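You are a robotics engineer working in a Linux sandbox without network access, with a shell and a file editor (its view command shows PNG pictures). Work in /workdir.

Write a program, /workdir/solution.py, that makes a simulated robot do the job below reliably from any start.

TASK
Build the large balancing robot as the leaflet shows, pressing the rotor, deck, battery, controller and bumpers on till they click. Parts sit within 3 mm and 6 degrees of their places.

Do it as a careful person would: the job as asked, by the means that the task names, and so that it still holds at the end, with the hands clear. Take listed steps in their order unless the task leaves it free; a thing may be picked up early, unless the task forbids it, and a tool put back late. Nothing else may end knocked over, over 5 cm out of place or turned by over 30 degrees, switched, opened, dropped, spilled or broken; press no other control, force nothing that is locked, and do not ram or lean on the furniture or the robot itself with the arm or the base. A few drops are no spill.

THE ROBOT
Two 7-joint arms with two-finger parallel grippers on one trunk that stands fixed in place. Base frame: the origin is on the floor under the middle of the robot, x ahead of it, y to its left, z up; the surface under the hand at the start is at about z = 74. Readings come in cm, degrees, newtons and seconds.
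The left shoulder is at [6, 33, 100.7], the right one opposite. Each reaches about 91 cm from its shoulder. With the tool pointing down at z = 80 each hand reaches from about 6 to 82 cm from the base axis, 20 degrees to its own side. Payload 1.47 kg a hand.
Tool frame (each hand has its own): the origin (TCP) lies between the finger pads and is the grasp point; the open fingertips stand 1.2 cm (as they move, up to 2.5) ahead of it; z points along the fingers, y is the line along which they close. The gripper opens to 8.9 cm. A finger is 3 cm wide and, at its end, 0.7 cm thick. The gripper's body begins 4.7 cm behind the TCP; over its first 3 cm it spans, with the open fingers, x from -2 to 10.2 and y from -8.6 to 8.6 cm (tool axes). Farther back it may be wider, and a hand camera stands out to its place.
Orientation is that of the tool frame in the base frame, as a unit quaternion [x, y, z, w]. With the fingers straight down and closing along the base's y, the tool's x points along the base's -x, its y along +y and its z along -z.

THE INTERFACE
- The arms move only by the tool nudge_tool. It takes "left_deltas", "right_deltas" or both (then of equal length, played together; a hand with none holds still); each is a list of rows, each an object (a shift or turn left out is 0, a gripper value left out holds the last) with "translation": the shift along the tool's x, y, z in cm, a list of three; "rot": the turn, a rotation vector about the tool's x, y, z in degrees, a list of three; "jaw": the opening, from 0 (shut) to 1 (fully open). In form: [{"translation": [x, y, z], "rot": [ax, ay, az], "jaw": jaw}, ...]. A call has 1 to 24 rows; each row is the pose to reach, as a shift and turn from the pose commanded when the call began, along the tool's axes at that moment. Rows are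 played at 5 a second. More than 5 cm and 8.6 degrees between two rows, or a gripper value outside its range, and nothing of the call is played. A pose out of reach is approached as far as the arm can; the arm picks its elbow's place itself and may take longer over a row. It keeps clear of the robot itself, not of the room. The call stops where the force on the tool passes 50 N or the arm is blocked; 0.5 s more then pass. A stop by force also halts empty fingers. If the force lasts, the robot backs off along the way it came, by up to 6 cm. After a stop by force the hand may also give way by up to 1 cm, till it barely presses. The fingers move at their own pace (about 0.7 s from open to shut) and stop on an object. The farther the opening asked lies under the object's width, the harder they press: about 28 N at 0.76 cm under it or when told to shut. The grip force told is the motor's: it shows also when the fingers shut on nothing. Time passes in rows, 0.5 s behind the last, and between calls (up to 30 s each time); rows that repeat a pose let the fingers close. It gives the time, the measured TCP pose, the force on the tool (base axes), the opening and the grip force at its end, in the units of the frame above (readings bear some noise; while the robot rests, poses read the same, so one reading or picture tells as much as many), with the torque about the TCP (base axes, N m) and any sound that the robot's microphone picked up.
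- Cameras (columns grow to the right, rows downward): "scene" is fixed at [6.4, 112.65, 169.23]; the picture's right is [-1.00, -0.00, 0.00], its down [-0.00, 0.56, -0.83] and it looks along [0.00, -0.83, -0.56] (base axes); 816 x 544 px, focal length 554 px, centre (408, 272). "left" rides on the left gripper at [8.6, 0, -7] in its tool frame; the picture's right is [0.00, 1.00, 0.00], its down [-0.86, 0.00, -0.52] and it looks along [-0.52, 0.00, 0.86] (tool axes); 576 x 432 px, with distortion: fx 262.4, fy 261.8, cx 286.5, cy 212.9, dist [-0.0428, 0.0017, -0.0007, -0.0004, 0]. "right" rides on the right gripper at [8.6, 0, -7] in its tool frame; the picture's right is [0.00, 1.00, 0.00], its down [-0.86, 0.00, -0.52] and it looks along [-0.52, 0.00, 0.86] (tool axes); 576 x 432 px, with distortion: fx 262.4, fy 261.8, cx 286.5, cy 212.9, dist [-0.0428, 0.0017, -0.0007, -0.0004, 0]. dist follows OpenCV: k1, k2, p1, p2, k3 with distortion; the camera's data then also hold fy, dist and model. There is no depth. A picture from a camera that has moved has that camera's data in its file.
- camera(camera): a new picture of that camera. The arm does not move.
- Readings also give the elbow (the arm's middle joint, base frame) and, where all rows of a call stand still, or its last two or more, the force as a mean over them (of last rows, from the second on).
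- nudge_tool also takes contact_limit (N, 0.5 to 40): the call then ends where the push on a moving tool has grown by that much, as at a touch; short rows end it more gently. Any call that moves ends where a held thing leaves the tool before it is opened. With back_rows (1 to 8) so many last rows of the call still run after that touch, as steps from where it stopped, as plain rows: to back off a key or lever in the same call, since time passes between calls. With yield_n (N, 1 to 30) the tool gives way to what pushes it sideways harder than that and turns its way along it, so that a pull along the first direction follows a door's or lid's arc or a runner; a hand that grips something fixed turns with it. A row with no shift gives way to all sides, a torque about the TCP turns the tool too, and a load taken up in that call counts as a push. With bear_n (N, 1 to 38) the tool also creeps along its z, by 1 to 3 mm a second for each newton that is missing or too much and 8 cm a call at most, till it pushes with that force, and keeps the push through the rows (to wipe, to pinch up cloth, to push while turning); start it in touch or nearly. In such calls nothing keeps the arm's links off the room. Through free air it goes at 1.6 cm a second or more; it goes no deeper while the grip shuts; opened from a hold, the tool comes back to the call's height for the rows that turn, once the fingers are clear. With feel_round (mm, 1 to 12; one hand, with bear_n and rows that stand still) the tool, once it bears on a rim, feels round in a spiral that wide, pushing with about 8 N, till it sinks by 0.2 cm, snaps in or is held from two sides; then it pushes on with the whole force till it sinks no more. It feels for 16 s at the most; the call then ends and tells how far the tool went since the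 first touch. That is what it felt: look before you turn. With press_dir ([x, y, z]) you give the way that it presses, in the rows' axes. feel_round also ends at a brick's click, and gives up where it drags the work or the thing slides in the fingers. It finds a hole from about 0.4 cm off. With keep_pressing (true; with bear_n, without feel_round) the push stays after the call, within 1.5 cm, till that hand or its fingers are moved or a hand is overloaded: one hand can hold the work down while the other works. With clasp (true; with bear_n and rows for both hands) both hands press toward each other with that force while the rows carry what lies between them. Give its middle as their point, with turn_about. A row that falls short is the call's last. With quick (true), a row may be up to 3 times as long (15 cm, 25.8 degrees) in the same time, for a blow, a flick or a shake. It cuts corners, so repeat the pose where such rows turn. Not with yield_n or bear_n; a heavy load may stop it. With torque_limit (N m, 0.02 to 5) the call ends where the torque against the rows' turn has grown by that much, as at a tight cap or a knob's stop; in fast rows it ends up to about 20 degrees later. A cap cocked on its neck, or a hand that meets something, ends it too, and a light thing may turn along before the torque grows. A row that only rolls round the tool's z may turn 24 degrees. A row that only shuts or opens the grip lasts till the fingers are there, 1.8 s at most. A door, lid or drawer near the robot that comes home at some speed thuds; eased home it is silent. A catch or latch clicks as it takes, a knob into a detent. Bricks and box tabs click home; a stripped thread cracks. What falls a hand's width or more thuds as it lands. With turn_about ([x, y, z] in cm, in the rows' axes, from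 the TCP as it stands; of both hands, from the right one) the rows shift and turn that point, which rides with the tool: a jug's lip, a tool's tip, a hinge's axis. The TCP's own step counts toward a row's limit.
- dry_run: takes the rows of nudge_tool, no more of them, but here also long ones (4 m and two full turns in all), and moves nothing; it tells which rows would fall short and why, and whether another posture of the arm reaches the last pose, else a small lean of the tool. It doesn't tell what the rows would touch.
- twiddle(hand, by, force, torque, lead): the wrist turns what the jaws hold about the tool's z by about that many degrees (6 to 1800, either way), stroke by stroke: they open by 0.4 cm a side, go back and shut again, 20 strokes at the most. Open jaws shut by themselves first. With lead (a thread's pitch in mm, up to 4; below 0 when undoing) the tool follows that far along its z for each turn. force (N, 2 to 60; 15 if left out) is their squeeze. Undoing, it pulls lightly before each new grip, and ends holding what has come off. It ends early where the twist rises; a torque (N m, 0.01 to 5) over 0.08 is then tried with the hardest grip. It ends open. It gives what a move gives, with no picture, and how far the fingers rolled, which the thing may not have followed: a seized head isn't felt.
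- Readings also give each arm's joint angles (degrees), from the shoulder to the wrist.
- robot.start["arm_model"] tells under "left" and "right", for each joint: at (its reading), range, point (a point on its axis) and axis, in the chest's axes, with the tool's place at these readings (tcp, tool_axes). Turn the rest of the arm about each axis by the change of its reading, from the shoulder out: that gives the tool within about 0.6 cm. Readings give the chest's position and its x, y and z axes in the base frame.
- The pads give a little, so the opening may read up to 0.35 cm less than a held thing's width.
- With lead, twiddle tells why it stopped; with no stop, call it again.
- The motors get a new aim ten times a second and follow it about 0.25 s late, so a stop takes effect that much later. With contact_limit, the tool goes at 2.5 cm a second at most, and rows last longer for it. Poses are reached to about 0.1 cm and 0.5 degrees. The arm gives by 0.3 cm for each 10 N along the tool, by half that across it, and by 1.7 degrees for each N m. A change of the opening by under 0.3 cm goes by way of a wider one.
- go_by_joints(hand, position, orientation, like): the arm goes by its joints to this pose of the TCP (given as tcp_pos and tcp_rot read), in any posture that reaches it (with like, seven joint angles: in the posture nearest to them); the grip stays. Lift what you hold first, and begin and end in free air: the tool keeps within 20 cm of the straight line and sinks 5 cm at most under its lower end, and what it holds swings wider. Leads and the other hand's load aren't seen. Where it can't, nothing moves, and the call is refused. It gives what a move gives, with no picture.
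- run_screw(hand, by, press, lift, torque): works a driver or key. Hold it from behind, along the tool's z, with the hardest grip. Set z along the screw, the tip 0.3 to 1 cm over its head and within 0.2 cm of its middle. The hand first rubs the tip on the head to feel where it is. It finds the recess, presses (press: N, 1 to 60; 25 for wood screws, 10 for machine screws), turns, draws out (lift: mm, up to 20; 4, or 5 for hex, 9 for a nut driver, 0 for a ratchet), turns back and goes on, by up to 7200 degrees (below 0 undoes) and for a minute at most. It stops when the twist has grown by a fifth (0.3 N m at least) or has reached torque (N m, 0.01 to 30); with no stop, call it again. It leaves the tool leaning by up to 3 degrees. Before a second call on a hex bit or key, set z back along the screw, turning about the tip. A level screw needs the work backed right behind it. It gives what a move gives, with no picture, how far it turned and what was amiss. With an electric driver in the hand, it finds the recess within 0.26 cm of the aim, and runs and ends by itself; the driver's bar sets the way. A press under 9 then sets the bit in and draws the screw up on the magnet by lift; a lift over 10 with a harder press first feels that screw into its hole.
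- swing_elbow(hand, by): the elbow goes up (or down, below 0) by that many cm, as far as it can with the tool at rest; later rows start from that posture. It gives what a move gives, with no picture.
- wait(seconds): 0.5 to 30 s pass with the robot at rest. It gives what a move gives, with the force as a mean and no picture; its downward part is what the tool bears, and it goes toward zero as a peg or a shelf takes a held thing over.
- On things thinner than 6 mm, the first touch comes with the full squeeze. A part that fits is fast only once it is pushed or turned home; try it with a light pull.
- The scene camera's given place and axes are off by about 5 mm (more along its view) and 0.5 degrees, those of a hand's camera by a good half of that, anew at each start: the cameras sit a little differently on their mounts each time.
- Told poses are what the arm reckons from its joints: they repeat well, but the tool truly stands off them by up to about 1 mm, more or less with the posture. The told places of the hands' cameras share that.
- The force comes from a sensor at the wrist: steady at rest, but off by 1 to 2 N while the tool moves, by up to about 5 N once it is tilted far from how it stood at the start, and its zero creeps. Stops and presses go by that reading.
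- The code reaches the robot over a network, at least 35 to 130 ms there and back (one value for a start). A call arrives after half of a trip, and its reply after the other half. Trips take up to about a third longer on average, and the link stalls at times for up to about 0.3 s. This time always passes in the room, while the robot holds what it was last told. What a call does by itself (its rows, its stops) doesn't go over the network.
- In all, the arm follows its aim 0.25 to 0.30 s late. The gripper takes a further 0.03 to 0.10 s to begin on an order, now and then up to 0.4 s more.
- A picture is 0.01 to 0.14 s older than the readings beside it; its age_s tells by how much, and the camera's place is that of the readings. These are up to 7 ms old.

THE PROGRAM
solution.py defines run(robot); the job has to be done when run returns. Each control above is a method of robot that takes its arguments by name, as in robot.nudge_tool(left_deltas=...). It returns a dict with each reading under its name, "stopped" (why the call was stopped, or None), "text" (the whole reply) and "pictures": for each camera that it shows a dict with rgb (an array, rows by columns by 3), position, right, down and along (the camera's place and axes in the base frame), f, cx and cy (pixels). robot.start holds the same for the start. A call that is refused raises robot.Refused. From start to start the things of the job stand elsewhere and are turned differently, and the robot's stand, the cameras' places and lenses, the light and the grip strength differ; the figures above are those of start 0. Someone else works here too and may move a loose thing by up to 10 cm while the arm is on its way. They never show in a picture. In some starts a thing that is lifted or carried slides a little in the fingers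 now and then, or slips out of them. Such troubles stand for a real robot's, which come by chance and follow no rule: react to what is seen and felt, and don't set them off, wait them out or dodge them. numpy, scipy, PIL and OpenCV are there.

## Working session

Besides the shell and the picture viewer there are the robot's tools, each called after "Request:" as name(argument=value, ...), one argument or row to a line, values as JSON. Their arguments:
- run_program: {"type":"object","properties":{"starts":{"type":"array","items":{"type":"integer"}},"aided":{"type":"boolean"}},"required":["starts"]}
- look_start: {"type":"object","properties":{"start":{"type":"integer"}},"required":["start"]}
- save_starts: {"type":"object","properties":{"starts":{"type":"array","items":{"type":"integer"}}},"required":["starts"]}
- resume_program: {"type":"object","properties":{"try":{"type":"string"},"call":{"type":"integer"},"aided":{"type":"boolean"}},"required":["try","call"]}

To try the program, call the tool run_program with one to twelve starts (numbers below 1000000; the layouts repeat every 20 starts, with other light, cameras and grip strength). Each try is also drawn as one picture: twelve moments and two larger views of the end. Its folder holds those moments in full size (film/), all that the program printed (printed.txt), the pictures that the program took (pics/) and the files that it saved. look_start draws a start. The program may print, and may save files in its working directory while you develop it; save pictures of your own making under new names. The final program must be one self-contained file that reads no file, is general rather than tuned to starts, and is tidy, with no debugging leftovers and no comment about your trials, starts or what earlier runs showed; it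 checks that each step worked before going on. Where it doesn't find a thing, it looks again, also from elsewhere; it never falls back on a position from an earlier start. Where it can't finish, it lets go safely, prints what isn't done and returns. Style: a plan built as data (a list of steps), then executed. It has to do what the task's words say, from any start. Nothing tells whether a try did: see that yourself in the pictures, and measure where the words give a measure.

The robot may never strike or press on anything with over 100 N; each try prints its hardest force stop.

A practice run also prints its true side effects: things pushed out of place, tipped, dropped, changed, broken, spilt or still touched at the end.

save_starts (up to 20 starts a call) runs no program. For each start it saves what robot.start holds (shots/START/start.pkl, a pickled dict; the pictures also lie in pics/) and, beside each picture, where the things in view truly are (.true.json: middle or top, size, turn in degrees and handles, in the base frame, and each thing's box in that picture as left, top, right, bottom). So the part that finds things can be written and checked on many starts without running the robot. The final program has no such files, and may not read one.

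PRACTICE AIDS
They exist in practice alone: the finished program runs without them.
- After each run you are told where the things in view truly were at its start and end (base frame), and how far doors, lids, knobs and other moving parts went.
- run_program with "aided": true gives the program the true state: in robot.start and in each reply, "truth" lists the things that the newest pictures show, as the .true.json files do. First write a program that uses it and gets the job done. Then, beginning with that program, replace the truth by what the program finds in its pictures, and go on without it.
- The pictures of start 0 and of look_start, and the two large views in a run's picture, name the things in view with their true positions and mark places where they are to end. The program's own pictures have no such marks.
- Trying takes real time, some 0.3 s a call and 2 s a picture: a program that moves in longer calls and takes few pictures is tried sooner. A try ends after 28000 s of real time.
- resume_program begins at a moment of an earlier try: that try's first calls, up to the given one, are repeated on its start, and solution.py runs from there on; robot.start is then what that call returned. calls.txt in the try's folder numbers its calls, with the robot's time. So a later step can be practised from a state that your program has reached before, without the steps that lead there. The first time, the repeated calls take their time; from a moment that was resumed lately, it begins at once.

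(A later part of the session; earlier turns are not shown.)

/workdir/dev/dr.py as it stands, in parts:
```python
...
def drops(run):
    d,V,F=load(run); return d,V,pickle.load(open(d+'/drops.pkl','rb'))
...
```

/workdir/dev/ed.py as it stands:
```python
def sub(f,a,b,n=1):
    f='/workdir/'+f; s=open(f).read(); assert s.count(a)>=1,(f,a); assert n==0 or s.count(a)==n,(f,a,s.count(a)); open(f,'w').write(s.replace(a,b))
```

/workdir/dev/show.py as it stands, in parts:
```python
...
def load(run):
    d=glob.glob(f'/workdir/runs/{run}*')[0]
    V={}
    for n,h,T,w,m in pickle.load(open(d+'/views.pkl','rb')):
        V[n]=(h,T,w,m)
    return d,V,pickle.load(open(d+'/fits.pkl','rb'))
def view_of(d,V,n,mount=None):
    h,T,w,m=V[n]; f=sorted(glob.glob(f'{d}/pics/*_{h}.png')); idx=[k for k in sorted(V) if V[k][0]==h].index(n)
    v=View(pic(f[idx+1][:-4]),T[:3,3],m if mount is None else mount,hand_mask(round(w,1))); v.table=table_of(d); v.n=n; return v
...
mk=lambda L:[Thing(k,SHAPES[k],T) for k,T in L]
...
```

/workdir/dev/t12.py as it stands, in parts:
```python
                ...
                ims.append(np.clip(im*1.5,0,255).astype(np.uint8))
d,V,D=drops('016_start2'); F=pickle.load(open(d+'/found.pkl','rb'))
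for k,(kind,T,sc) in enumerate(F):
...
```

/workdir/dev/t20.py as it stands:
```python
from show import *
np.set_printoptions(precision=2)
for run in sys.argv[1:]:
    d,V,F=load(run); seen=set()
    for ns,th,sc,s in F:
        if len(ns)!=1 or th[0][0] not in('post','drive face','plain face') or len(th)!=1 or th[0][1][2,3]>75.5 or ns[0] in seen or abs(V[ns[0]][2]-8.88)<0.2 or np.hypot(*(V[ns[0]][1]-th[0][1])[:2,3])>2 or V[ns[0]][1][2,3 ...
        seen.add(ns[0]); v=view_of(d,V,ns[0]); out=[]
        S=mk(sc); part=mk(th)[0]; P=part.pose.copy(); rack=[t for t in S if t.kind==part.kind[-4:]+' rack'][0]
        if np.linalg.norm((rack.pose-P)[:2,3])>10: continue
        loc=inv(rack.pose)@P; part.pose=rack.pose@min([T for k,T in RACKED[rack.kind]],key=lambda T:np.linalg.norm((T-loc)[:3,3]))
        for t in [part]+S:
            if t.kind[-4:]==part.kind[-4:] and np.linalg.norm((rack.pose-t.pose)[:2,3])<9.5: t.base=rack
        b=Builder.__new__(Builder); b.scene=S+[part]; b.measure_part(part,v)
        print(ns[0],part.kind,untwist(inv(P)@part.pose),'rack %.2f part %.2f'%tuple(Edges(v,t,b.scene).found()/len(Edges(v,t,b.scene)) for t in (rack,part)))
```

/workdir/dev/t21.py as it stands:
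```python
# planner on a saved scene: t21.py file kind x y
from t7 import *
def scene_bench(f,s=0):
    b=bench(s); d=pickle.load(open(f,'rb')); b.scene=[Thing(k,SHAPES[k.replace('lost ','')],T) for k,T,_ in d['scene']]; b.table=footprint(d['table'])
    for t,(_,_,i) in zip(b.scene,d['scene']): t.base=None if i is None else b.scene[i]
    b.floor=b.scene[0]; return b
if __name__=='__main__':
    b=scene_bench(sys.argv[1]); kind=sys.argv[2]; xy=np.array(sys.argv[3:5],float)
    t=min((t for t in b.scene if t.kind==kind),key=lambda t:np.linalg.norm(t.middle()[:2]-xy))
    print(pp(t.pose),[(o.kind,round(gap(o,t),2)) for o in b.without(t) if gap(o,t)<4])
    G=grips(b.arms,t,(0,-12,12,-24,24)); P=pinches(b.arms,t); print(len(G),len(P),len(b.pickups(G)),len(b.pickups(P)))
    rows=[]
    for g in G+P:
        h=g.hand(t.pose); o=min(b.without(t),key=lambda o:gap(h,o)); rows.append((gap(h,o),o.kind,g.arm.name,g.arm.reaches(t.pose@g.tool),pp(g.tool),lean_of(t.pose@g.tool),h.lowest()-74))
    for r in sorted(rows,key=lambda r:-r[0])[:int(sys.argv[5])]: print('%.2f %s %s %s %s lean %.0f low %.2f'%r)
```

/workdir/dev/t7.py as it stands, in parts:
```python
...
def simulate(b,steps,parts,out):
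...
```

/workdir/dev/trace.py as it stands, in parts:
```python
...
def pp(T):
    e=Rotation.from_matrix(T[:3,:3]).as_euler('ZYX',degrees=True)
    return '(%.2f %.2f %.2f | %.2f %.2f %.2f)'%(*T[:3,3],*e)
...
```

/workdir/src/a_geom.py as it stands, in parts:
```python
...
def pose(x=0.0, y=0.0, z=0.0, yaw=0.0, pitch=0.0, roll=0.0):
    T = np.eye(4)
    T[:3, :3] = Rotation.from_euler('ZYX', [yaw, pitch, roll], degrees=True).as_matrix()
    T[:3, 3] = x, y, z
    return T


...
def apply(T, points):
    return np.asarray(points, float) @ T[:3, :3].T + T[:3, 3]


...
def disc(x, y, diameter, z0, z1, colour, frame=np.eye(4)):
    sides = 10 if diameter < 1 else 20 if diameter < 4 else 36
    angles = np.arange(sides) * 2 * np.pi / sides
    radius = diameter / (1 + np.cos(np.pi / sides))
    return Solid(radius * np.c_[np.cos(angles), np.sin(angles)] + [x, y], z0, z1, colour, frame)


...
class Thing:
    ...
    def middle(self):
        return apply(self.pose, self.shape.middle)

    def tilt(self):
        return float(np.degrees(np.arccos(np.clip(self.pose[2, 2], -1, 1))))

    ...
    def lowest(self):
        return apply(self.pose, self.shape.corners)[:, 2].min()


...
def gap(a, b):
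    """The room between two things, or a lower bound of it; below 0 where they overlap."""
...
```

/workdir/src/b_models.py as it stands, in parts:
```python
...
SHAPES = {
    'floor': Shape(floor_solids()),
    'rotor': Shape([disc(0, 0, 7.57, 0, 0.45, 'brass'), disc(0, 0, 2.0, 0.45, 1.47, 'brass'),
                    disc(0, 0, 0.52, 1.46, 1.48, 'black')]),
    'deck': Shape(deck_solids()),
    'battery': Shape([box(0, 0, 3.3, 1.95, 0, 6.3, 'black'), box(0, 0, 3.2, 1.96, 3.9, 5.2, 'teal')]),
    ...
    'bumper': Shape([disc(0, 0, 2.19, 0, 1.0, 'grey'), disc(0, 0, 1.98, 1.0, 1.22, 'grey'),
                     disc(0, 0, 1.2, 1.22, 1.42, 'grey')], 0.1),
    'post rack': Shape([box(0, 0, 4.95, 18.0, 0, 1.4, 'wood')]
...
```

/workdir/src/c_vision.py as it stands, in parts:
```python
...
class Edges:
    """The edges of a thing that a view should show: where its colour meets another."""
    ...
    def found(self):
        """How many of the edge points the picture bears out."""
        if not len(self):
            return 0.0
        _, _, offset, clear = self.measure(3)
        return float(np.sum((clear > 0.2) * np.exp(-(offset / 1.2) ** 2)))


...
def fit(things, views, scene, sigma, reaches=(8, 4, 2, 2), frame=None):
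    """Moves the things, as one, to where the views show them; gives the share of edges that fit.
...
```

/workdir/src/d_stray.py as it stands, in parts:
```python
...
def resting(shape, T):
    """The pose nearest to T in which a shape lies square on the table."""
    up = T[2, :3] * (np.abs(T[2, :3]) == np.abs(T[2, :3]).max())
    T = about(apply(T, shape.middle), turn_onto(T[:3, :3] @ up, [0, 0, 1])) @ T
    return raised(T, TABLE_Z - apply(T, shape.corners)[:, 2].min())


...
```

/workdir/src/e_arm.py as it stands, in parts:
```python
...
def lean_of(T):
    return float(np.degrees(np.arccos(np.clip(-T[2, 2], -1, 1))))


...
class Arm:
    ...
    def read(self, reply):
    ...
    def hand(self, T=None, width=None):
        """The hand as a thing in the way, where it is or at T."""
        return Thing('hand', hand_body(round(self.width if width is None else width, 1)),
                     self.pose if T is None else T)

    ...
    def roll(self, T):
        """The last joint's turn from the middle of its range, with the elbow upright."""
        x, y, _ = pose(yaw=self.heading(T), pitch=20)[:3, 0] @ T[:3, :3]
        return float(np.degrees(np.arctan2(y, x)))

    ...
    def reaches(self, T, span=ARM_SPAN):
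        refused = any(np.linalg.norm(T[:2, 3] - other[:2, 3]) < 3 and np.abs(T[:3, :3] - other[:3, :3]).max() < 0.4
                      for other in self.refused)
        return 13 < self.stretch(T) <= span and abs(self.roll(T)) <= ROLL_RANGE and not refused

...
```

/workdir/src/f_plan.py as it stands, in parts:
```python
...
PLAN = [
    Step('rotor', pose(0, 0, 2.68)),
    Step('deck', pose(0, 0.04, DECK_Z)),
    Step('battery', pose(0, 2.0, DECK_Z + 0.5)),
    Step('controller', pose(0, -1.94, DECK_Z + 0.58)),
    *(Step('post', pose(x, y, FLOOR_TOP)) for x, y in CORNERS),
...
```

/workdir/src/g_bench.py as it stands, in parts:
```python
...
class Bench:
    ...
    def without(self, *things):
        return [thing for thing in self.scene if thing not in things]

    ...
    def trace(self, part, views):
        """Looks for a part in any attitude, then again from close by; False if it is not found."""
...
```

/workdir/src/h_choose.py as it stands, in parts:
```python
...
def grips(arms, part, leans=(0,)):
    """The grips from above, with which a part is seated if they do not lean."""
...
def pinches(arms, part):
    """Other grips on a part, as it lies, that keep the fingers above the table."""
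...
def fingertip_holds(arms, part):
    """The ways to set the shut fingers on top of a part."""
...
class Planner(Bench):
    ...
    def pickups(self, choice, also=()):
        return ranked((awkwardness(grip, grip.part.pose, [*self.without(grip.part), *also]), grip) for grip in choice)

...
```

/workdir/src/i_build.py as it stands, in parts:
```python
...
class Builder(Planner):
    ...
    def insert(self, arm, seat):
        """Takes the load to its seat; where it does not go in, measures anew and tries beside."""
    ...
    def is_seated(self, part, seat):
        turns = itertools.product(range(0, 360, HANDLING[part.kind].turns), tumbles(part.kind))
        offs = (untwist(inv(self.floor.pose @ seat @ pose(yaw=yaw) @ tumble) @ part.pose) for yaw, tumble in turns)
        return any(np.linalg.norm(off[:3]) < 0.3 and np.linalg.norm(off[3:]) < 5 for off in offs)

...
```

```bash
cd /workdir && sed -n 1327,1373p runs/021_start49/trace.txt | cut -c1-200; sed -n 1052,1072p runs/021_start47/trace.txt | cut -c1-200;  sed -n 946,976p runs/021_start44/trace.txt | grep -v -E 'joints|look$' | cut -c1-200; cat dev/show.py
```

```text
== MOVE bumper right from (44.23 -38.06 75.42 | -49.40 0.00 180.00) grip (0.00 0.00 -1.60 | -30.00 0.00 0.00) w 2.19 pass (44.00 -0.71 108.00 | 90.00 90.00 0.00) real 2736
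  #949 r t=2064 joints -> [44.24, -38.08, 92.98] [ -7 -13   0 137   0  56  12] Fz 0.0 w 8.88
  #950 r t=2066 n=3 [0. 0. 0.] jaw 3.2 -> [44.25, -38.03, 93.07] F [0.3, -0.3, 0.3] w 3.15
  #951 r t=2071 n=8 [ 0.   -0.   12.09] {'lim': 6} -> [44.27, -38.05, 80.9] F [0.5, -0.1, 0.2] w 3.15
  #952 r look
     fit bumper x1 v1 share 0.74 (44.34 -38.07 75.36 | -50.96 0.11 -179.80) moved [ 0.07 -0.08  0.06  0.2  -0.11  1.57]
  #953 r t=2073 n=3 [ 0.1  -0.02  1.56] {'lim': 6} -> [44.33, -38.05, 79.35] F [0.1, -0.2, 0.3] w 3.15
  #954 r t=2074 n=3 [0.  0.  1.8] {'lim': 5} -> [44.34, -38.04, 77.59] F [0.3, -0.3, 0.2] w 3.15
  #955 r t=2076 n=5 [ 0.  -0.   0.6] {'lim': 4} -> [44.29, -38.05, 77.01] F [0.3, -0.1, 0.3] w 3.15
  #956 r t=2077 n=3 [0. 0. 0.] jaw 0.0 -> [44.38, -38.04, 77.0] F [0.3, -0.2, 0.0] w 2.18
  #957 r t=2079 n=7 [ 0.   -0.01 -3.04] {'lim': 15} -> [44.38, -38.03, 80.03] F [0.3, -0.3, -0.1] w 2.18
  #958 r t=2081 n=7 [  0.03  -0.15 -23.18] -> [44.35, -38.02, 103.25] F [0.4, -0.4, 0.0] w 2.18
  #959 r t=2084 joints -> [44.05, -2.32, 107.99] [ 94 -28 -74 138  83  56  18] Fz -0.1 w 2.18
  #960 r look
     hold True 0.0s shares [0.97 0.97]  vs gripped [-0.03  0.01  0.01 -0.   -0.03  0.  ] foot [-0.03  0.01  0.01]
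  #961 l t=2085 n=3 [0. 0. 0.] jaw 3.8 -> [32.0, 51.96, 105.95] F [0.2, 0.4, 0.0] w 3.77
  #962 l t=2088 joints -> [43.98, 19.96, 107.93] [ 23  -4 -42 135  75 102 -73] Fz -0.8 w 3.77
  #963 l t=2094 n=8 [ 0.    0.01 13.74] {'lim': 6} -> [44.02, 6.16, 108.03] F [-0.6, 2.1, -0.3] w 3.77
  #964 l look
     fit bumper x1 v1 share 0.00 (43.99 -0.68 108.04 | -110.84 89.74 159.16) moved [0. 0. 0. 0. 0. 0.]
  #965 l t=2095 n=3 [-0.01 -0.    1.48] {'lim': 6} -> [43.98, 4.71, 108.0] F [-0.5, 2.1, -0.5] w 3.77
  #966 l t=2097 n=4 [0.   0.   2.17] {'lim': 5} -> [43.97, 2.51, 108.03] F [-0.4, 1.8, -0.2] w 3.77
  #967 l t=2099 n=6 [0.  0.  0.6] {'lim': 4} -> [43.99, 1.91, 108.04] F [-0.3, 2.0, -0.4] w 3.77
  #968 l t=2105 n=3 [0. 0. 0.] jaw 0.0 -> [44.02, 1.93, 107.99] F [1.2, 2.3, -3.0] w 3.0
  #969 l t=2106 n=3 [0. 0. 0.] jaw 3.8 -> [44.02, 1.93, 107.98] F [-0.3, 2.4, -0.3] w 3.77
  #970 l t=2108 n=4 [ 0.   -0.   -5.27] -> [43.97, 7.28, 107.96] F [-0.5, 2.3, -0.5] w 3.77
  #971 l t=2110 n=5 [ -0.07  -0.05 -12.04] -> [43.89, 19.34, 107.9] F [-0.8, 1.7, -0.5] w 3.77
!!  Setback the fingers missed the bumper
== MOVE bumper right from (43.99 -0.69 108.03 | -110.84 89.74 159.16) grip (0.04 -0.04 -1.64 | -30.00 0.23 0.00) w 2.18 pass (44.00 -0.71 108.00 | 135.03 89.86 44.97) real 2806
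  #972 l t=2112 joints -> [31.99, 52.09, 106.01] [-35 -31  -1 130   0  81   0] Fz 0.0 w 3.77
  #973 r t=2113 joints -> [44.05, -2.32, 107.98] [ 93 -27 -74 138  84  58  17] Fz -0.4 w 2.18
  #974 r look
     hold True 0.0s shares [0.96 0.96]  vs gripped [-0.03  0.01  0.   -0.   -0.03 -0.  ] foot [-0.03  0.01  0.  ]
  #975 l t=2115 n=3 [0. 0. 0.] jaw 3.8 -> [32.01, 51.96, 105.98] F [0.8, 0.7, -0.5] w 3.77
  #976 l t=2117 joints -> [43.95, 19.93, 108.11] [ 24  -4 -42 134  75 102 -72] Fz 0.1 w 3.77
  #977 l t=2123 n=8 [ 0.    0.   13.74] {'lim': 6} -> [43.99, 6.16, 108.04] F [-0.8, 1.9, 0.1] w 3.77
  #978 l look
     fit bumper x1 v1 share 0.00 (44.01 -0.70 108.04 | 105.43 89.65 15.40) moved [0. 0. 0. 0. 0. 0.]
  #979 l t=2125 n=3 [-0.   -0.    1.49] {'lim': 6} -> [44.01, 4.67, 108.02] F [-0.7, 1.7, 0.0] w 3.77
  #980 l t=2126 n=4 [0.   0.   2.17] {'lim': 5} -> [43.98, 2.52, 108.06] F [-0.1, 2.1, -0.4] w 3.77
  #981 l t=2128 n=6 [0.  0.  0.6] {'lim': 4} -> [43.99, 1.95, 108.07] F [-0.3, 2.1, -0.3] w 3.77
  #982 l t=2134 n=3 [0. 0. 0.] jaw 0.0 -> [44.02, 1.97, 108.02] F [1.1, 2.5, -2.8] w 3.0
  #983 l t=2136 n=3 [0. 0. 0.] jaw 3.8 -> [44.01, 1.96, 108.04] F [-0.5, 2.3, -0.4] w 3.77
  #984 l t=2137 n=4 [ 0.    0.   -5.27] -> [43.96, 7.2, 108.08] F [-0.5, 1.6, -0.1] w 3.77
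  #985 l t=2138 n=4 [ -0.03   0.03 -11.98] -> [43.95, 19.27, 108.09] F [-0.5, 1.8, -0.4] w 3.77
!!  Setback the fingers missed the bumper
== MOVE bumper right from (44.00 -0.66 108.03 | 101.15 89.73 11.08) grip (0.04 -0.04 -1.64 | -30.00 0.23 0.00) w 2.18 pass (44.00 -0.71 108.00 | 135.03 89.86 44.97) real 2849
== MOVE bumper right from (63.06 -9.31 74.00 | -137.02 0.00 0.00) grip (0.00 0.00 2.50 | -120.00 -0.00 -180.00) w 2.19 spot (39.55 -1.25 74.00 | 90.00 0.00 0.00) real 2320
  #737 r t=1590 joints -> [63.1, -9.34, 93.04] [ 22  31   1  81  -1  68 -80] Fz -0.3 w 2.9
  #738 r t=1592 n=3 [0. 0. 0.] jaw 3.2 -> [63.1, -9.33, 93.04] F [-1.3, 0.7, -0.4] w 3.17
  #739 r t=1597 n=8 [ 0.   -0.   12.11] {'lim': 6} -> [63.05, -9.34, 80.91] F [-1.2, 0.5, -0.1] w 3.17
  #740 r look
     fit bumper x1 v1 share 0.86 (62.79 -9.10 74.01 | -137.02 0.00 0.00) moved [ 0.05 -0.34  0.01 -0.   -0.   -0.  ]
  #741 r t=1598 n=3 [ 0.27 -0.21  1.49] {'lim': 6} -> [62.8, -9.05, 79.45] F [-1.0, 0.5, -0.1] w 3.17
  #742 r t=1600 n=4 [0.   0.   2.32] {'lim': 5} -> [62.8, -9.06, 77.16] F [-1.0, 0.4, -0.2] w 3.17
  #743 r t=1602 n=5 [ 0.  -0.   0.6] {'lim': 4} -> [62.8, -9.1, 76.49] F [-1.1, 0.7, -0.1] w 3.17
  #744 r t=1603 n=3 [0. 0. 0.] jaw 0.0 -> [62.81, -9.08, 76.55] F [-0.9, 0.5, 0.3] w 2.15
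  #745 r t=1605 n=7 [ 0.    0.   -3.05] {'lim': 15} -> [62.78, -9.12, 79.64] F [-1.2, 0.6, -0.4] w 2.15
  #746 r t=1607 n=6 [ -0.02  -0.02 -16.49] -> [62.77, -9.12, 96.06] F [-1.3, 0.8, -0.2] w 2.15
  #747 r t=1611 joints -> [39.51, -1.28, 96.11] [ 42  -1   1 119   0  62  73] Fz -0.1 w 2.15
  #748 r look
     hold False 0.1s shares [0.29 0.41]  vs gripped [0. 0. 0. 0. 0. 0.] foot [0. 0. 0.]
  #749 r t=1619 n=20 [ 0.   0.  18.5] {'lim': 6} -> [39.58, -1.24, 77.51] F [-1.1, 0.8, -0.1] w 2.15
  #750 r t=1623 n=24 [0.   0.   2.35] {'lim': 4} -> [39.58, -1.2, 76.52] F [-1.0, 0.6, -0.4] w 2.15 CONTACT row 15
  #751 r t=1624 n=3 [0. 0. 0.] jaw 3.2 -> [39.58, -1.19, 76.52] F [-1.0, 0.7, -0.3] w 3.14
  #752 r t=1626 n=4 [ 0.    0.   -5.38] -> [39.54, -1.27, 81.92] F [-1.4, 0.7, -0.6] w 3.14
!!  Setback the bumper may not stand upright
  #753 r t=1627 n=4 [  0.     0.08 -11.11] -> [39.47, -1.34, 93.03] F [-1.3, 0.3, -0.7] w 3.14
** DROP bumper from (42.56 6.92 93.47 | -95.38 -0.10 0.17)
  #664 l t=1463 n=4 [0 0 0] jaw 2.8 -> [42.53, 6.94, 96.08] F [-0.4, 0.2, -0.6] w 2.85 heard: thud
  #665 l t=1465 n=3 [0 0 0] jaw 0.0 -> [42.53, 6.94, 96.08] F [-0.3, 0.4, -0.6] w 0.0
!!  Setback the bumper left the fingers
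  #666 l t=1466 n=2 [-0.   -0.01 -2.29] -> [42.52, 6.95, 98.4] F [-0.3, 0.3, -0.5] w 0.0
  #668 l t=1471 n=3 [0. 0. 0.] jaw 8.9 -> [42.5, 6.95, 104.03] F [-0.4, 0.2, -0.8] w 8.89
  found floor share 0.73 (51.60 11.12 74.04 | -5.29 -0.03 0.01) scores [1]
  found face rack share 0.95 (52.12 43.61 73.88 | -114.30 0.02 0.15) scores [1]
  found post rack share 0.95 (46.80 26.97 73.97 | -102.71 0.02 0.03) scores [1]
  found leaflet share 0.97 (72.88 16.14 74.06 | -82.26 0.00 0.04) scores [1]
  LOCATE bumper share 0.62 (42.00 6.64 74.99 | 82.60 72.99 58.18) middle [42.64  6.92 75.1 ] views [669, 671, 673, 675]
  LOCATE bumper share 0.66 (43.08 7.06 74.78 | -12.40 -73.52 37.62) middle [42.46  6.76 74.94] views [677, 679, 681, 683]
  REFOUND bumper (43.08 7.06 74.78 | -63.61 -0.00 77.02) [42.46  6.76 74.94] tilt 77 TRUE [42.5, 6.9, 74.7] tilt 0 yaw 48.0 off 0.28 real 2078
== MOVE bumper right from (43.54 -41.60 74.00 | -98.13 0.00 0.00) grip (0.00 0.00 2.65 | 90.00 0.00 180.00) w 2.19 seat (-6.50 -6.50 13.98 | -30.00 0.00 0.00) real 2081
# usage: show.py run cols size N[:kind] ...   overlays of the logged fits on picture N
from dv import *
def load(run):
    d=glob.glob(f'/workdir/runs/{run}*')[0]
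    V={}
    for n,h,T,w,m in pickle.load(open(d+'/views.pkl','rb')):
        V[n]=(h,T,w,m)
    return d,V,pickle.load(open(d+'/fits.pkl','rb'))
def view_of(d,V,n,mount=None):
    h,T,w,m=V[n]; f=sorted(glob.glob(f'{d}/pics/*_{h}.png')); idx=[k for k in sorted(V) if V[k][0]==h].index(n)
    v=View(pic(f[idx+1][:-4]),T[:3,3],m if mount is None else mount,hand_mask(round(w,1))); v.table=table_of(d); v.n=n; return v
@functools.cache
def table_of(d):
    t=pickle.load(open(d+'/scene.pkl','rb'))['table']
    return footprint(GRID[t] if t.dtype==bool else t)
mk=lambda L:[Thing(k,SHAPES[k],T) for k,T in L]
if __name__=='__main__':
    d,V,F=load(sys.argv[1]); cols,size=int(sys.argv[2]),int(sys.argv[3]); ims=[]
    for a in sys.argv[4:]:
        n,_,kind=a.partition(':'); n=int(n); v=view_of(d,V,n)
        fs=[f for f in F if n in f[0] and (not kind or f[1][0][0].startswith(kind.rstrip('+')))]
        if not fs: ims.append(cv2.resize(np.clip(v.image*1.2,0,255).astype(np.uint8)[::-1,::-1],None,fx=size/576,fy=size/576)); continue
        _,th,sc,s=fs[-1]; th,sc=mk(th),mk(sc)
        im=np.ascontiguousarray(overlay(v,th,th+sc,size=size,wire=kind.endswith('+')))
        cv2.putText(im,'%d %s %.2f'%(n,th[0].kind,s),(3,12),0,0.45,(255,255,255)); ims.append(im)
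    sheet(ims,cols)
```

```bash
cd /workdir/dev && python show.py 021_start44 4 300 677:bumper+ 679:bumper+ 681:bumper+ 683:bumper+ && cp ../v/m.png ../v/m1.png && python show.py 021_start49 2 480 960:bumper+ 964:bumper+ && cp ../v/m.png ../v/m2.png && python show.py 021_start47 2 400 740:bumper+ 748:bumper+ && python - <<'EOF'
import cv2,numpy as np
A=[cv2.imread('/workdir/v/'+n) for n in('m1.png','m2.png','m.png')]; W=max(a.shape[1] for a in A)
cv2.imwrite('/workdir/v/m.png',np.vstack([np.pad(a,((0,4),(0,W-a.shape[1]),(0,0))) for a in A]))
EOF
grep -n "def overlay" -A22 dv.py
```

```text
10:def overlay(view,things,scene,S=4,pad=15,box_=None,wire=False,size=None):
11-    E=[Edges(view,t,scene) for t in things]; E=[e for e in E if len(e)]
12-    allp=np.concatenate([view.project(apply(t.pose,t.shape.corners)) for t in things])
13-    allp=allp[allp[:,0]>-98]
14-    x0,y0=np.maximum(allp.min(0)-pad,0).astype(int); x1,y1=np.minimum(allp.max(0)+pad,[576,432]).astype(int)
15-    if box_: x0,y0,x1,y1=box_
16-    if size: S=size/max(x1-x0,y1-y0,1)
17-    im=np.clip(255*(np.clip(view.image[y0:y1,x0:x1],0,None)/230.)**0.8,0,255).astype(np.uint8)
18-    im=cv2.resize(im,None,fx=S,fy=S,interpolation=cv2.INTER_CUBIC)
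19-    f=lambda p:tuple(np.round(((p-[x0,y0]+0.5)*S-0.5)*16).astype(int).tolist())
20-    if wire:
21-        for t in things:
22-            P=apply(t.pose,t.shape.points); eye=view.pose[:3,3]; d=np.linalg.norm(P-eye,axis=1)
23-            vis=cast(list({id(q):q for q in [t,*scene]}.values())+view.hands(),eye,(P-eye)/d[:,None])[0]>d-0.04
24-            for p in view.project(P[vis]): cv2.circle(im,f(p),10,(0,255,255),-1,cv2.LINE_AA,4)
25-    for e in E:
26-        P,g,o,c=e.measure(3)
27-        for p,oo,cc in zip(view.project(P),o,c):
28-            cv2.circle(im,f(p),16,(255,0,255) if cc>0.2 and abs(oo)<0.7 else (255,255,0) if cc>0.2 else (255,0,0),-1,cv2.LINE_AA,4)
29-    return im[::-1,::-1]
30-def sheet(ims,cols,out='/workdir/v/m.png'):
31-    w=max(i.shape[1] for i in ims);h=max(i.shape[0] for i in ims)
32-    M=np.zeros((h*((len(ims)+cols-1)//cols),w*cols,3),np.uint8)Traceback (most recent call last):
  File "/workdir/dev/show.py", line 23, in <module>
    _,th,sc,s=fs[-1]; th,sc=mk(th),mk(sc)
                                   ~~^^^^
  File "/workdir/dev/show.py", line 16, in <lambda>
    mk=lambda L:[Thing(k,SHAPES[k],T) for k,T in L]
                         ~~~~~~^^^
KeyError: 'lost bumper'
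```

View /workdir/v/m.png

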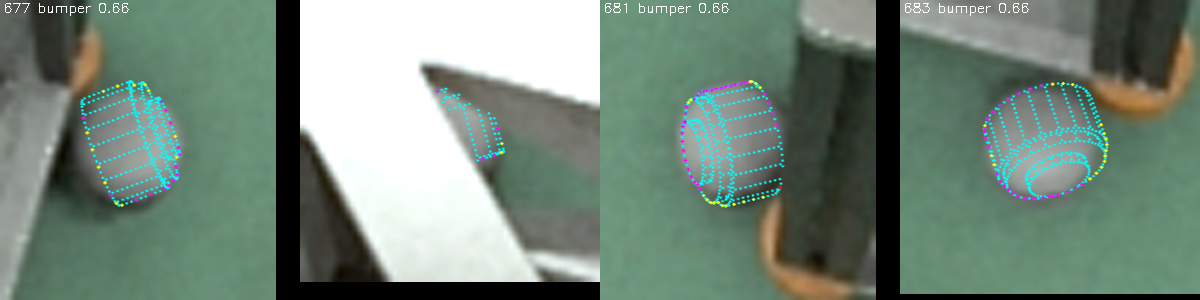

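```bash
cd /workdir/dev && sed -i "s/Thing(k,SHAPES\[k\],T) for k,T in L/Thing(k,SHAPES[k.replace('lost ','')],T) for k,T in L/" show.py && python show.py 021_start49 3 400 952:bumper+ 960:bumper+ 964:xx && cp ../v/m.png ../v/m2.png && python show.py 021_start47 3 400 740:bumper+ 748:bumper+ 748:xx && python - <<'EOF'
import cv2,numpy as np
A=[cv2.imread('/workdir/v/'+n) for n in('m2.png','m.png')]; W=max(a.shape[1] for a in A)
cv2.imwrite('/workdir/v/m.png',np.vstack([np.pad(a,((0,4),(0,W-a.shape[1]),(0,0))) for a in A]))
EOF
```

```text
(no output)
```

View /workdir/v/m.png

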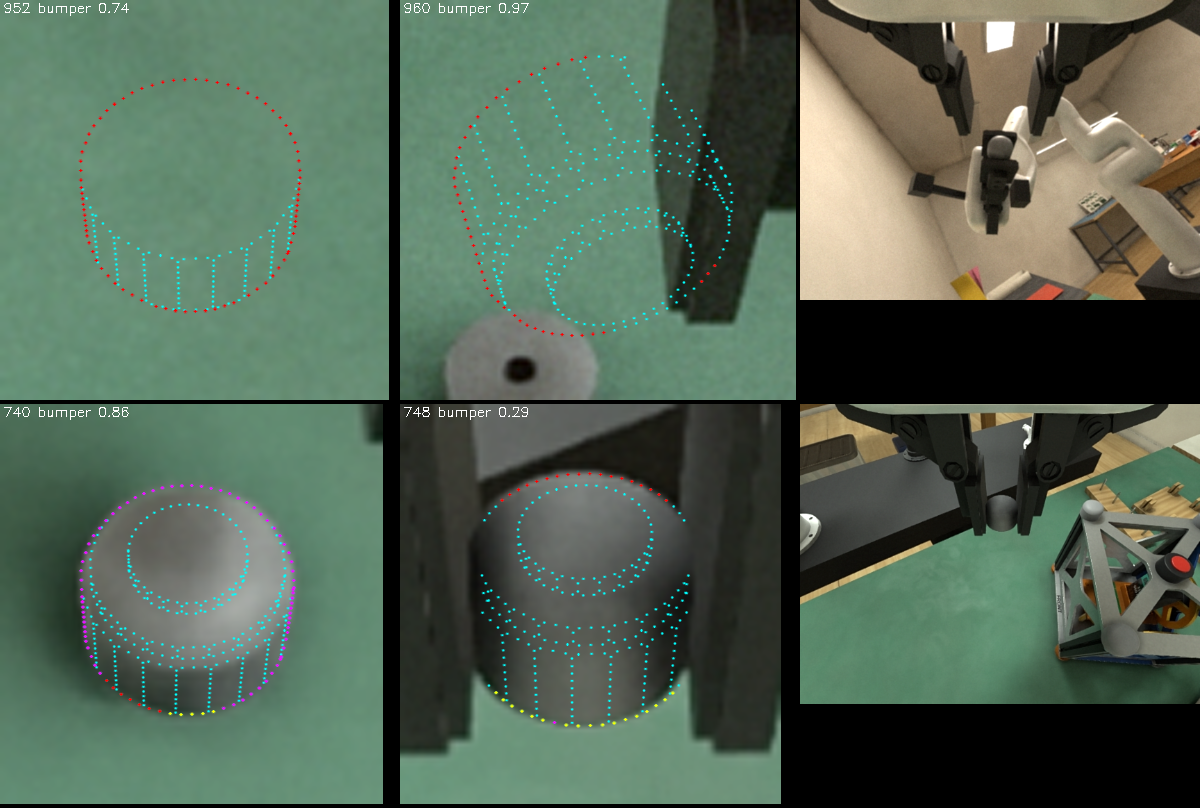

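```bash
cd /workdir && for s in 44 47 49; do ls runs/021_start$s/pics/*.png | wc -l; grep -c ' look' runs/021_start$s/trace.txt; done; ls runs/021_start49/pics/*.png | sed -n '1,5p;195,205p' | xargs -n1 basename | tr '\n' ' '; ls runs/021_start49/pics/*.png | tail -3; cat runs/021_start49/pics/$(ls runs/021_start49/pics | grep json | tail -1) | head -c 600; head -3 runs/021_start49/calls.txt; cat dev/dv.py | head -9
```

```text
189
186
197
194
244
241
000_left.png 000_right.png 000_scene.png 004_right.png 006_right.png 722_right.png 724_right.png 726_right.png 728_right.png 730_right.png 732_right.png 734_right.png 736_right.png 741_right.png 749_right.png 751_right.png runs/021_start49/pics/978_right.png
runs/021_start49/pics/988_right.png
runs/021_start49/pics/998_right.png
{"position": [37.45, -47.11, 110.96], "right": [-0.5169, 0.8561, 0.0005], "down": [0.7347, 0.4433, 0.5134], "along": [0.4393, 0.2657, -0.8582], "f": 262.4, "cx": 286.5, "cy": 212.9, "fy": 261.8, "dist": [-0.0428, 0.0017, -0.0007, -0.0004, 0], "model": "radial", "age_s": 0.07}1 3.8 s go_by_joints
2 5.9 s go_by_joints
3 6.0 s camera
import sys,glob,json,os,pickle,time
import numpy as np, cv2
from PIL import Image
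_src=''.join(open(f).read() for f in sorted(glob.glob('/workdir/src/[a-y]_*.py')))
exec(compile(_src,'src','exec'),globals())
np.set_printoptions(precision=3,suppress=True,linewidth=200)
def pic(path):
    d=json.load(open(path+'.json')); d['rgb']=np.array(Image.open(path+'.png').convert('RGB')); return d
def thing(kind,x,y,yaw,z=0): return Thing(kind,SHAPES[kind],pose(x,y,TABLE_Z+z,yaw))
```

```bash
cd /workdir/dev && sed -i "s|f=sorted(glob.glob(f'{d}/pics/\*_{h}.png'));|f=sorted(glob.glob(f'{d}/pics/*_{h}.png'),key=lambda p:int(os.path.basename(p).split('_')[0]));|" show.py && grep -h 'LOCATE bumper' ../runs/021_*/trace.txt | cut -c1-150; cat dr.py | head -20; python show.py 021_start49 6 200 952:bumper+ 960:bumper+ $(grep 'LOCATE bumper' ../runs/021_start49/trace.txt | sed -n '2p' | grep -o 'views.*' | grep -o '[0-9]\+' | sed 's/$/:bumper/') $(grep 'LOCATE bumper' ../runs/021_start49/trace.txt | sed -n '4p' | grep -o 'views.*' | grep -o '[0-9]\+' | sed 's/$/:bumper/')
```

```text
  LOCATE bumper share 0.62 (42.00 6.64 74.99 | 82.60 72.99 58.18) middle [42.64  6.92 75.1 ] views [669, 671, 673, 675]
  LOCATE bumper share 0.66 (43.08 7.06 74.78 | -12.40 -73.52 37.62) middle [42.46  6.76 74.94] views [677, 679, 681, 683]
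  LOCATE bumper share 0.85 (68.50 -22.22 73.93 | -133.77 3.13 1.93) middle [ 68.46 -22.23  74.64] views [718, 720, 722, 724]
  LOCATE bumper share 0.88 (68.49 -22.26 74.02 | 141.36 3.99 0.23) middle [ 68.46 -22.23  74.72] views [726, 728, 730, 732]
  LOCATE bumper share 0.77 (49.66 -4.36 73.84 | 105.81 -0.12 -2.80) middle [49.62 -4.37 74.54] views [604, 606, 608, 610]
  LOCATE bumper share 0.78 (49.64 -4.31 73.91 | -38.80 -1.67 5.07) middle [49.59 -4.35 74.61] views [612, 614, 616, 618]
  LOCATE bumper share 0.81 (56.79 -7.18 73.87 | -69.46 -1.67 3.39) middle [56.75 -7.17 74.58] views [655, 657, 659, 661]
  LOCATE bumper share 0.81 (56.81 -7.21 73.90 | -114.48 -0.60 6.23) middle [56.74 -7.17 74.61] views [663, 665, 667, 669]
  LOCATE bumper share 0.85 (64.77 -8.09 73.96 | 156.98 2.85 4.36) middle [64.76 -8.03 74.66] views [704, 706, 708, 710]
  LOCATE bumper share 0.86 (64.80 -8.06 73.94 | 53.50 0.14 -2.53) middle [64.78 -8.04 74.64] views [712, 714, 716, 718]
  LOCATE bumper share 0.73 (39.59 -1.14 73.79 | -70.03 1.53 3.40) middle [39.55 -1.17 74.5 ] views [756, 758, 760, 762]
  LOCATE bumper share 0.71 (39.64 -1.19 73.90 | 163.19 5.30 -0.05) middle [39.57 -1.18 74.6 ] views [764, 766, 768, 770]
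  LOCATE bumper share 0.83 (57.99 -33.01 75.38 | -69.21 0.76 -176.21) middle [ 58.03 -32.98  74.68] views [734, 736, 738, 740]
  LOCATE bumper share 0.79 (57.99 -32.98 75.31 | -74.15 6.12 -176.33) middle [ 58.01 -32.9   74.6 ] views [742, 744, 746, 748]
  LOCATE bumper share 0.82 (44.23 -38.07 75.37 | -54.98 3.22 -177.58) middle [ 44.23 -38.03  74.66] views [934, 936, 938, 940]
  LOCATE bumper share 0.76 (44.26 -38.04 75.32 | -58.18 -0.45 177.09) middle [ 44.23 -38.06  74.61] views [942, 944, 946, 948]
from show import *
def drops(run):
    d,V,F=load(run); return d,V,pickle.load(open(d+'/drops.pkl','rb'))
if __name__=='__main__':
    ims=[]
    for a in sys.argv[2:]:
        run,k,j=a.split(':'); d,V,D=drops(run); v=view_of(d,V,D[int(k)]['views'][int(j)])
        im=np.ascontiguousarray(np.clip(v.image*1.25,0,255).astype(np.uint8)[::-1,::-1][60:,70:-70]); cv2.putText(im,a+' '+str(D[int(k)]['kind']),(3,12),0,0.45,(255,255,255)); ims.append(im)
    sheet(ims,int(sys.argv[1]))
```

View /workdir/v/m.png

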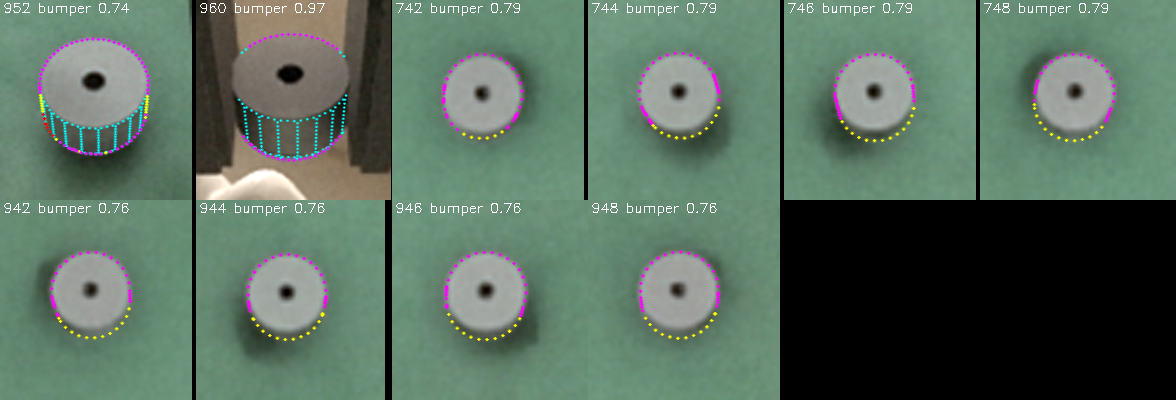

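```bash
cd /workdir && python - <<'EOF'
import sys; sys.path.insert(0,'dev')
from ed import sub
sub('src/b_models.py','''                     disc(0, 0, 1.2, 1.22, 1.42, 'grey')], 0.1),''','''                     disc(0, 0, 1.2, 1.22, 1.42, 'grey'), disc(0, 0, 0.5, -0.005, 0.01, 'black')], 0.1),''')
EOF
cd dev; cat > t27.py <<'EOF'
# attitude scores for bumper locates
from show import *
def cases():
    for run in ('021_start44','021_start47','021_start49'):
        d,V,F=load(run); fs=[f for f in F if f[1][0][0]=='bumper' and len(f[0])==4]
        for f in fs[1::2]: yield run,[view_of(d,V,n) for n in f[0]],f[1][0][1],mk(f[2])
    for run in ('016_start0','016_start2','016_start6'):
        d,V,F=load(run)
        for D in pickle.load(open(d+'/drops.pkl','rb')):
            if D['kind']=='bumper': print({k:(v if k!='scene' else '') for k,v in D.items() if k in('views','truth','true')})
if __name__=='__main__':
  for run,views,T,others in cases():
    part=Thing('bumper',SHAPES['bumper'],T); m=part.middle(); out=[]
    for name,Rs in (('up',[pose()]),('down',[pose(roll=180)]),('side',[pose(yaw=y,roll=90) for y in range(0,360,30)])):
        best=(0,)
        for R in Rs:
            P=resting(part.shape,pose(*m)@R@pose(*-part.shape.middle)); row=[]
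            for sig in ((0.7,0.7,0.1,0.5,0.5,8),(0.7,0.7,0.7,8,8,8)):
                t=replace(part,pose=P); s=fit([t],views,others+[t],sig,(3,2,2),pose(*t.middle())); f=sum(Edges(v,t,others).found() for v in views); row+=[f*s,s,t.tilt()]
            best=max(best,tuple(row))
        out.append('%s %.0f %.2f t%.0f | free %.0f %.2f t%.0f;'%(name,*best))
    print(run[-2:],m[:2].round(),*out)
EOF
python t27.py | cut -c1-250
```

```text
44 [42.  7.] up 31 0.62 t0 | free 36 0.71 t3; down 20 0.40 t180 | free 19 0.40 t169; side 51 0.57 t90 | free 35 0.59 t89;
44 [ 68. -22.] up 139 0.88 t0 | free 151 0.89 t3; down 86 0.59 t180 | free 95 0.63 t177; side 85 0.65 t90 | free 99 0.70 t89;
47 [50. -4.] up 90 0.78 t0 | free 74 0.78 t1; down 52 0.48 t180 | free 53 0.53 t177; side 62 0.56 t90 | free 56 0.65 t93;
47 [57. -7.] up 100 0.82 t0 | free 77 0.79 t3; down 58 0.52 t180 | free 56 0.56 t178; side 70 0.58 t90 | free 46 0.59 t93;
47 [65. -8.] up 96 0.84 t0 | free 103 0.85 t2; down 40 0.50 t180 | free 48 0.55 t178; side 62 0.64 t90 | free 60 0.63 t92;
47 [40. -1.] up 90 0.71 t0 | free 88 0.69 t6; down 49 0.44 t180 | free 56 0.48 t176; side 60 0.55 t90 | free 72 0.59 t87;
49 [ 58. -33.] up 121 0.75 t0 | free 112 0.75 t4; down 159 0.79 t180 | free 172 0.80 t179; side 88 0.63 t90 | free 81 0.63 t87;
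49 [ 44. -38.] up 112 0.73 t0 | free 92 0.72 t2; down 147 0.77 t180 | free 148 0.77 t179; side 92 0.65 t90 | free 82 0.66 t90;
{'views': [143, 145, 147, 149]}
{'views': [161, 163, 165, 167]}
{'views': [179, 181, 183, 185]}
{'views': [165, 167, 169, 171]}
{'views': [184, 186, 188, 190]}
{'views': [203, 205, 207, 209]}
{'views': [132, 134, 136, 138]}
{'views': [150, 152, 154, 156]}
{'views': [169, 171, 173, 175]}
```

```bash
cd /workdir/dev && ls ../runs/021_start44/*.pkl | tail -4; head -5 t1[4-9].py t20.py | cut -c1-160 | grep -E '==>|#'; cat > /tmp/q.py <<'EOF'
import sys; sys.path.insert(0,'/workdir/dev')
from t21 import *
f=sorted(glob.glob('/workdir/runs/021_start44/scene_*.pkl'))[-1]
b=scene_bench(f,4); t=[t for t in b.scene if t.kind=='bumper' and t.base is None][0]
steps=[q for q in PLAN if q.kind=='bumper' and not any(b.is_seated(p,q.seat) for p in b.scene if p.kind=='bumper')]
for T in (t.pose,pose(42.5,6.9,74)):
    t.pose=T; t.base=None; out=[]
    print(pp(T),[(o.kind,round(gap(o,t),2)) for o in b.without(t) if gap(o,t)<4])
    P=pinches(b.arms,t); H=fingertip_holds(b.arms,t); print(len(P),len(b.pickups(P)),len(H),len(b.pickups(H)))
    try: simulate(b,steps,[t],out)
    except Unfinished as e: out.append('FAIL')
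    print(out)
EOF
python /tmp/q.py
```

```text
../runs/021_start44/scene_0766.pkl
../runs/021_start44/scene_0786.pkl
../runs/021_start44/truth.pkl
../runs/021_start44/views.pkl
==> t14.py <==
==> t15.py <==
==> t16.py <==
==> t17.py <==
==> t18.py <==
==> t19.py <==
==> t20.py <==
(43.08 7.06 74.78 | -63.61 -0.00 77.02) [('floor', np.float64(0.22)), ('plain face', np.float64(1.51)), ('plain face', np.float64(0.67)), ('post', np.float64(0.29))]
72 0 120 0
['FAIL']
(42.50 6.90 74.00 | 0.00 0.00 0.00) [('floor', np.float64(0.39)), ('plain face', np.float64(1.6)), ('plain face', np.float64(0.99)), ('post', np.float64(0.53))]
96 0 120 0
['FAIL']
```

```bash
cd /workdir/dev && cat >> /tmp/q.py <<'EOF'
rows=[]
for g in P+H+grips(b.arms,t,(0,-12,12,-24,24)):
    h=g.hand(t.pose); o=min(b.without(t),key=lambda o:gap(h,o)); T=t.pose@g.tool; rows.append((gap(h,o),o.kind,g.width,g.arm.name,g.arm.reaches(T),g.arm.roll(T),pp(g.tool),lean_of(T),h.lowest()-74))
for r in sorted(rows,key=lambda r:-r[0])[:14]: print('%.2f %s w%.1f %s %s roll %.0f %s lean %.0f low %.2f'%r)
print([(o.kind,o.pose[:2,3].round()) for o in b.scene if o.base is None])
EOF
python /tmp/q.py | tail -15 | cut -c1-400
```

```text
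-0.09 floor w2.2 right True roll 112 (-1.02 0.00 3.04 | 180.00 24.00 180.00) lean 24 low 0.23
-0.09 floor w2.2 left True roll -124 (-1.02 0.00 3.04 | 180.00 24.00 180.00) lean 24 low 0.23
-0.14 plain face w0.0 right True roll 138 (-0.35 -0.20 4.24 | -150.00 40.00 180.00) lean 40 low 1.42
-0.14 plain face w0.0 left True roll -79 (-0.35 -0.20 4.24 | -150.00 40.00 180.00) lean 40 low 1.42
-0.17 post w0.0 right True roll 73 (-0.35 0.20 4.24 | 150.00 40.00 180.00) lean 40 low 1.42
-0.17 post w0.0 left False roll -164 (-0.35 0.20 4.24 | 150.00 40.00 180.00) lean 40 low 1.42
-0.26 post w0.0 right True roll 97 (-0.41 0.00 4.24 | 180.00 40.00 180.00) lean 40 low 1.42
-0.26 post w0.0 left True roll -107 (-0.41 0.00 4.24 | 180.00 40.00 180.00) lean 40 low 1.42
-0.30 top w0.0 right True roll -42 (-0.35 -0.20 4.24 | 30.00 -40.00 180.00) lean 40 low 1.42
-0.30 top w0.0 left True roll 101 (-0.35 -0.20 4.24 | 30.00 -40.00 180.00) lean 40 low 1.42
-0.36 floor w2.2 right True roll 82 (-0.88 0.51 3.04 | 150.00 24.00 180.00) lean 24 low 0.23
-0.36 floor w2.2 left False roll -170 (-0.88 0.51 3.04 | 150.00 24.00 180.00) lean 24 low 0.23
-0.45 post w2.2 right True roll 152 (-0.88 -0.51 3.04 | -150.00 24.00 180.00) lean 24 low 0.23
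-0.45 post w2.2 left True roll -91 (-0.88 -0.51 3.04 | -150.00 24.00 180.00) lean 24 low 0.23
[('floor', array([52., 11.])), ('face rack', array([52., 44.])), ('post rack', array([47., 27.])), ('leaflet', array([73., 16.])), ('bumper', array([42.,  7.]))]
```

```bash
cd /workdir && python - <<'EOF'
import glob,re,numpy as np
from scipy.spatial.transform import Rotation as R
for f in sorted(glob.glob('runs/02[01]_*/trace.txt')):
    L=open(f).read().split('\n')
    for i,l in enumerate(L):
        if l.startswith('== MOVE') and ' pass (' in l and 'bumper' not in l:
            seg=[]
            for m in L[i+1:]:
                if m.startswith('=='): break
                seg.append(m)
            fits=[m for m in seg if m.startswith('     fit')]
            m=fits[-1]; e=np.array(re.search(r'\| (.*?)\)',m)[1].split(),float); v=np.array(re.search(r'moved \[(.*)\]',m)[1].split(),float)
            nxt=next((m for m in L[i+len(seg)+1:] if 'hold' in m),'')
            print(f[5:16],l.split()[2],l.split()[3],re.search(r'share \S+',m)[0],R.from_euler('ZYX',e,degrees=True).apply(v[:3]).round(2),v[3:].round(1),'| next',re.search(r'foot.*',nxt)[0])
EOF
```

```text
020_start35 battery right share 0.62 [-0.14 -0.25 -0.06] [-1.6 -0.3 -0.4] | next foot [0.02 0.02 0.01]
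020_start35 drive face share 0.67 [ 0.05  0.17 -0.54] [-0.3 -2.5  0. ] | next foot [-0.67  0.08  1.97]
020_start35 drive face share 0.72 [-0.13 -0.61  0.26] [-0.2  2.4 -0.4] | next foot [ 3.37  0.03 -1.14]
020_start35 drive face share 0.77 [0.02 0.51 0.11] [-0.2 -1.4 -0.3] | next foot [-0.06  0.05  0.25]
020_start35 drive face share 0.81 [-0.09 -0.82  0.1 ] [-0.   1.2 -0.2] | next foot [ 0.15 -0.02  0.07]
021_start44 post left share 0.91 [0.   0.07 0.11] [-0.   0.1 -0. ] | next foot [-0.   -0.    0.07]
021_start44 drive face share 0.76 [-0.07  0.27 -0.13] [ 0.  -0.6 -0.8] | next foot [-0.08  0.05 -0.02]
021_start44 drive face share 0.86 [ 0.05 -0.6   0.13] [-0.3  1.   0. ] | next foot [-0.02  0.04 -0.23]
021_start44 plain face share 0.32 [0.15 0.19 0.04] [-1.2 -0.3  0.5] | next foot [-0.37  0.02  0.05]
021_start44 top right share 0.65 [0.04 0.09 0.09] [-0.2 -0.1  0.3] | next foot [-0.02  0.04 -0.05]
021_start47 post left share 0.62 [ 0.04  0.1  -0.08] [0.2 0.3 0.1] | next foot [-0.04  0.01  0.07]
021_start47 post right share 0.94 [ 0.07 -0.12  0.13] [ 0.2 -0.1  0.3] | next foot [-0.15  0.02  0.08]
021_start47 plain face share 0.59 [ 0.09 -0.07 -0.1 ] [-1.1  1.   0.5] | next foot [0.04 0.01 0.12]
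021_start49 post left share 0.56 [0.07 0.26 0.22] [2.2 0.4 0.2] | next foot [0.01 0.02 0.05]
021_start49 drive face share 0.80 [-0.21  0.42 -0.19] [ 0.1  1.  -0.1] | next foot [-0.16  0.01 -0.18]
```

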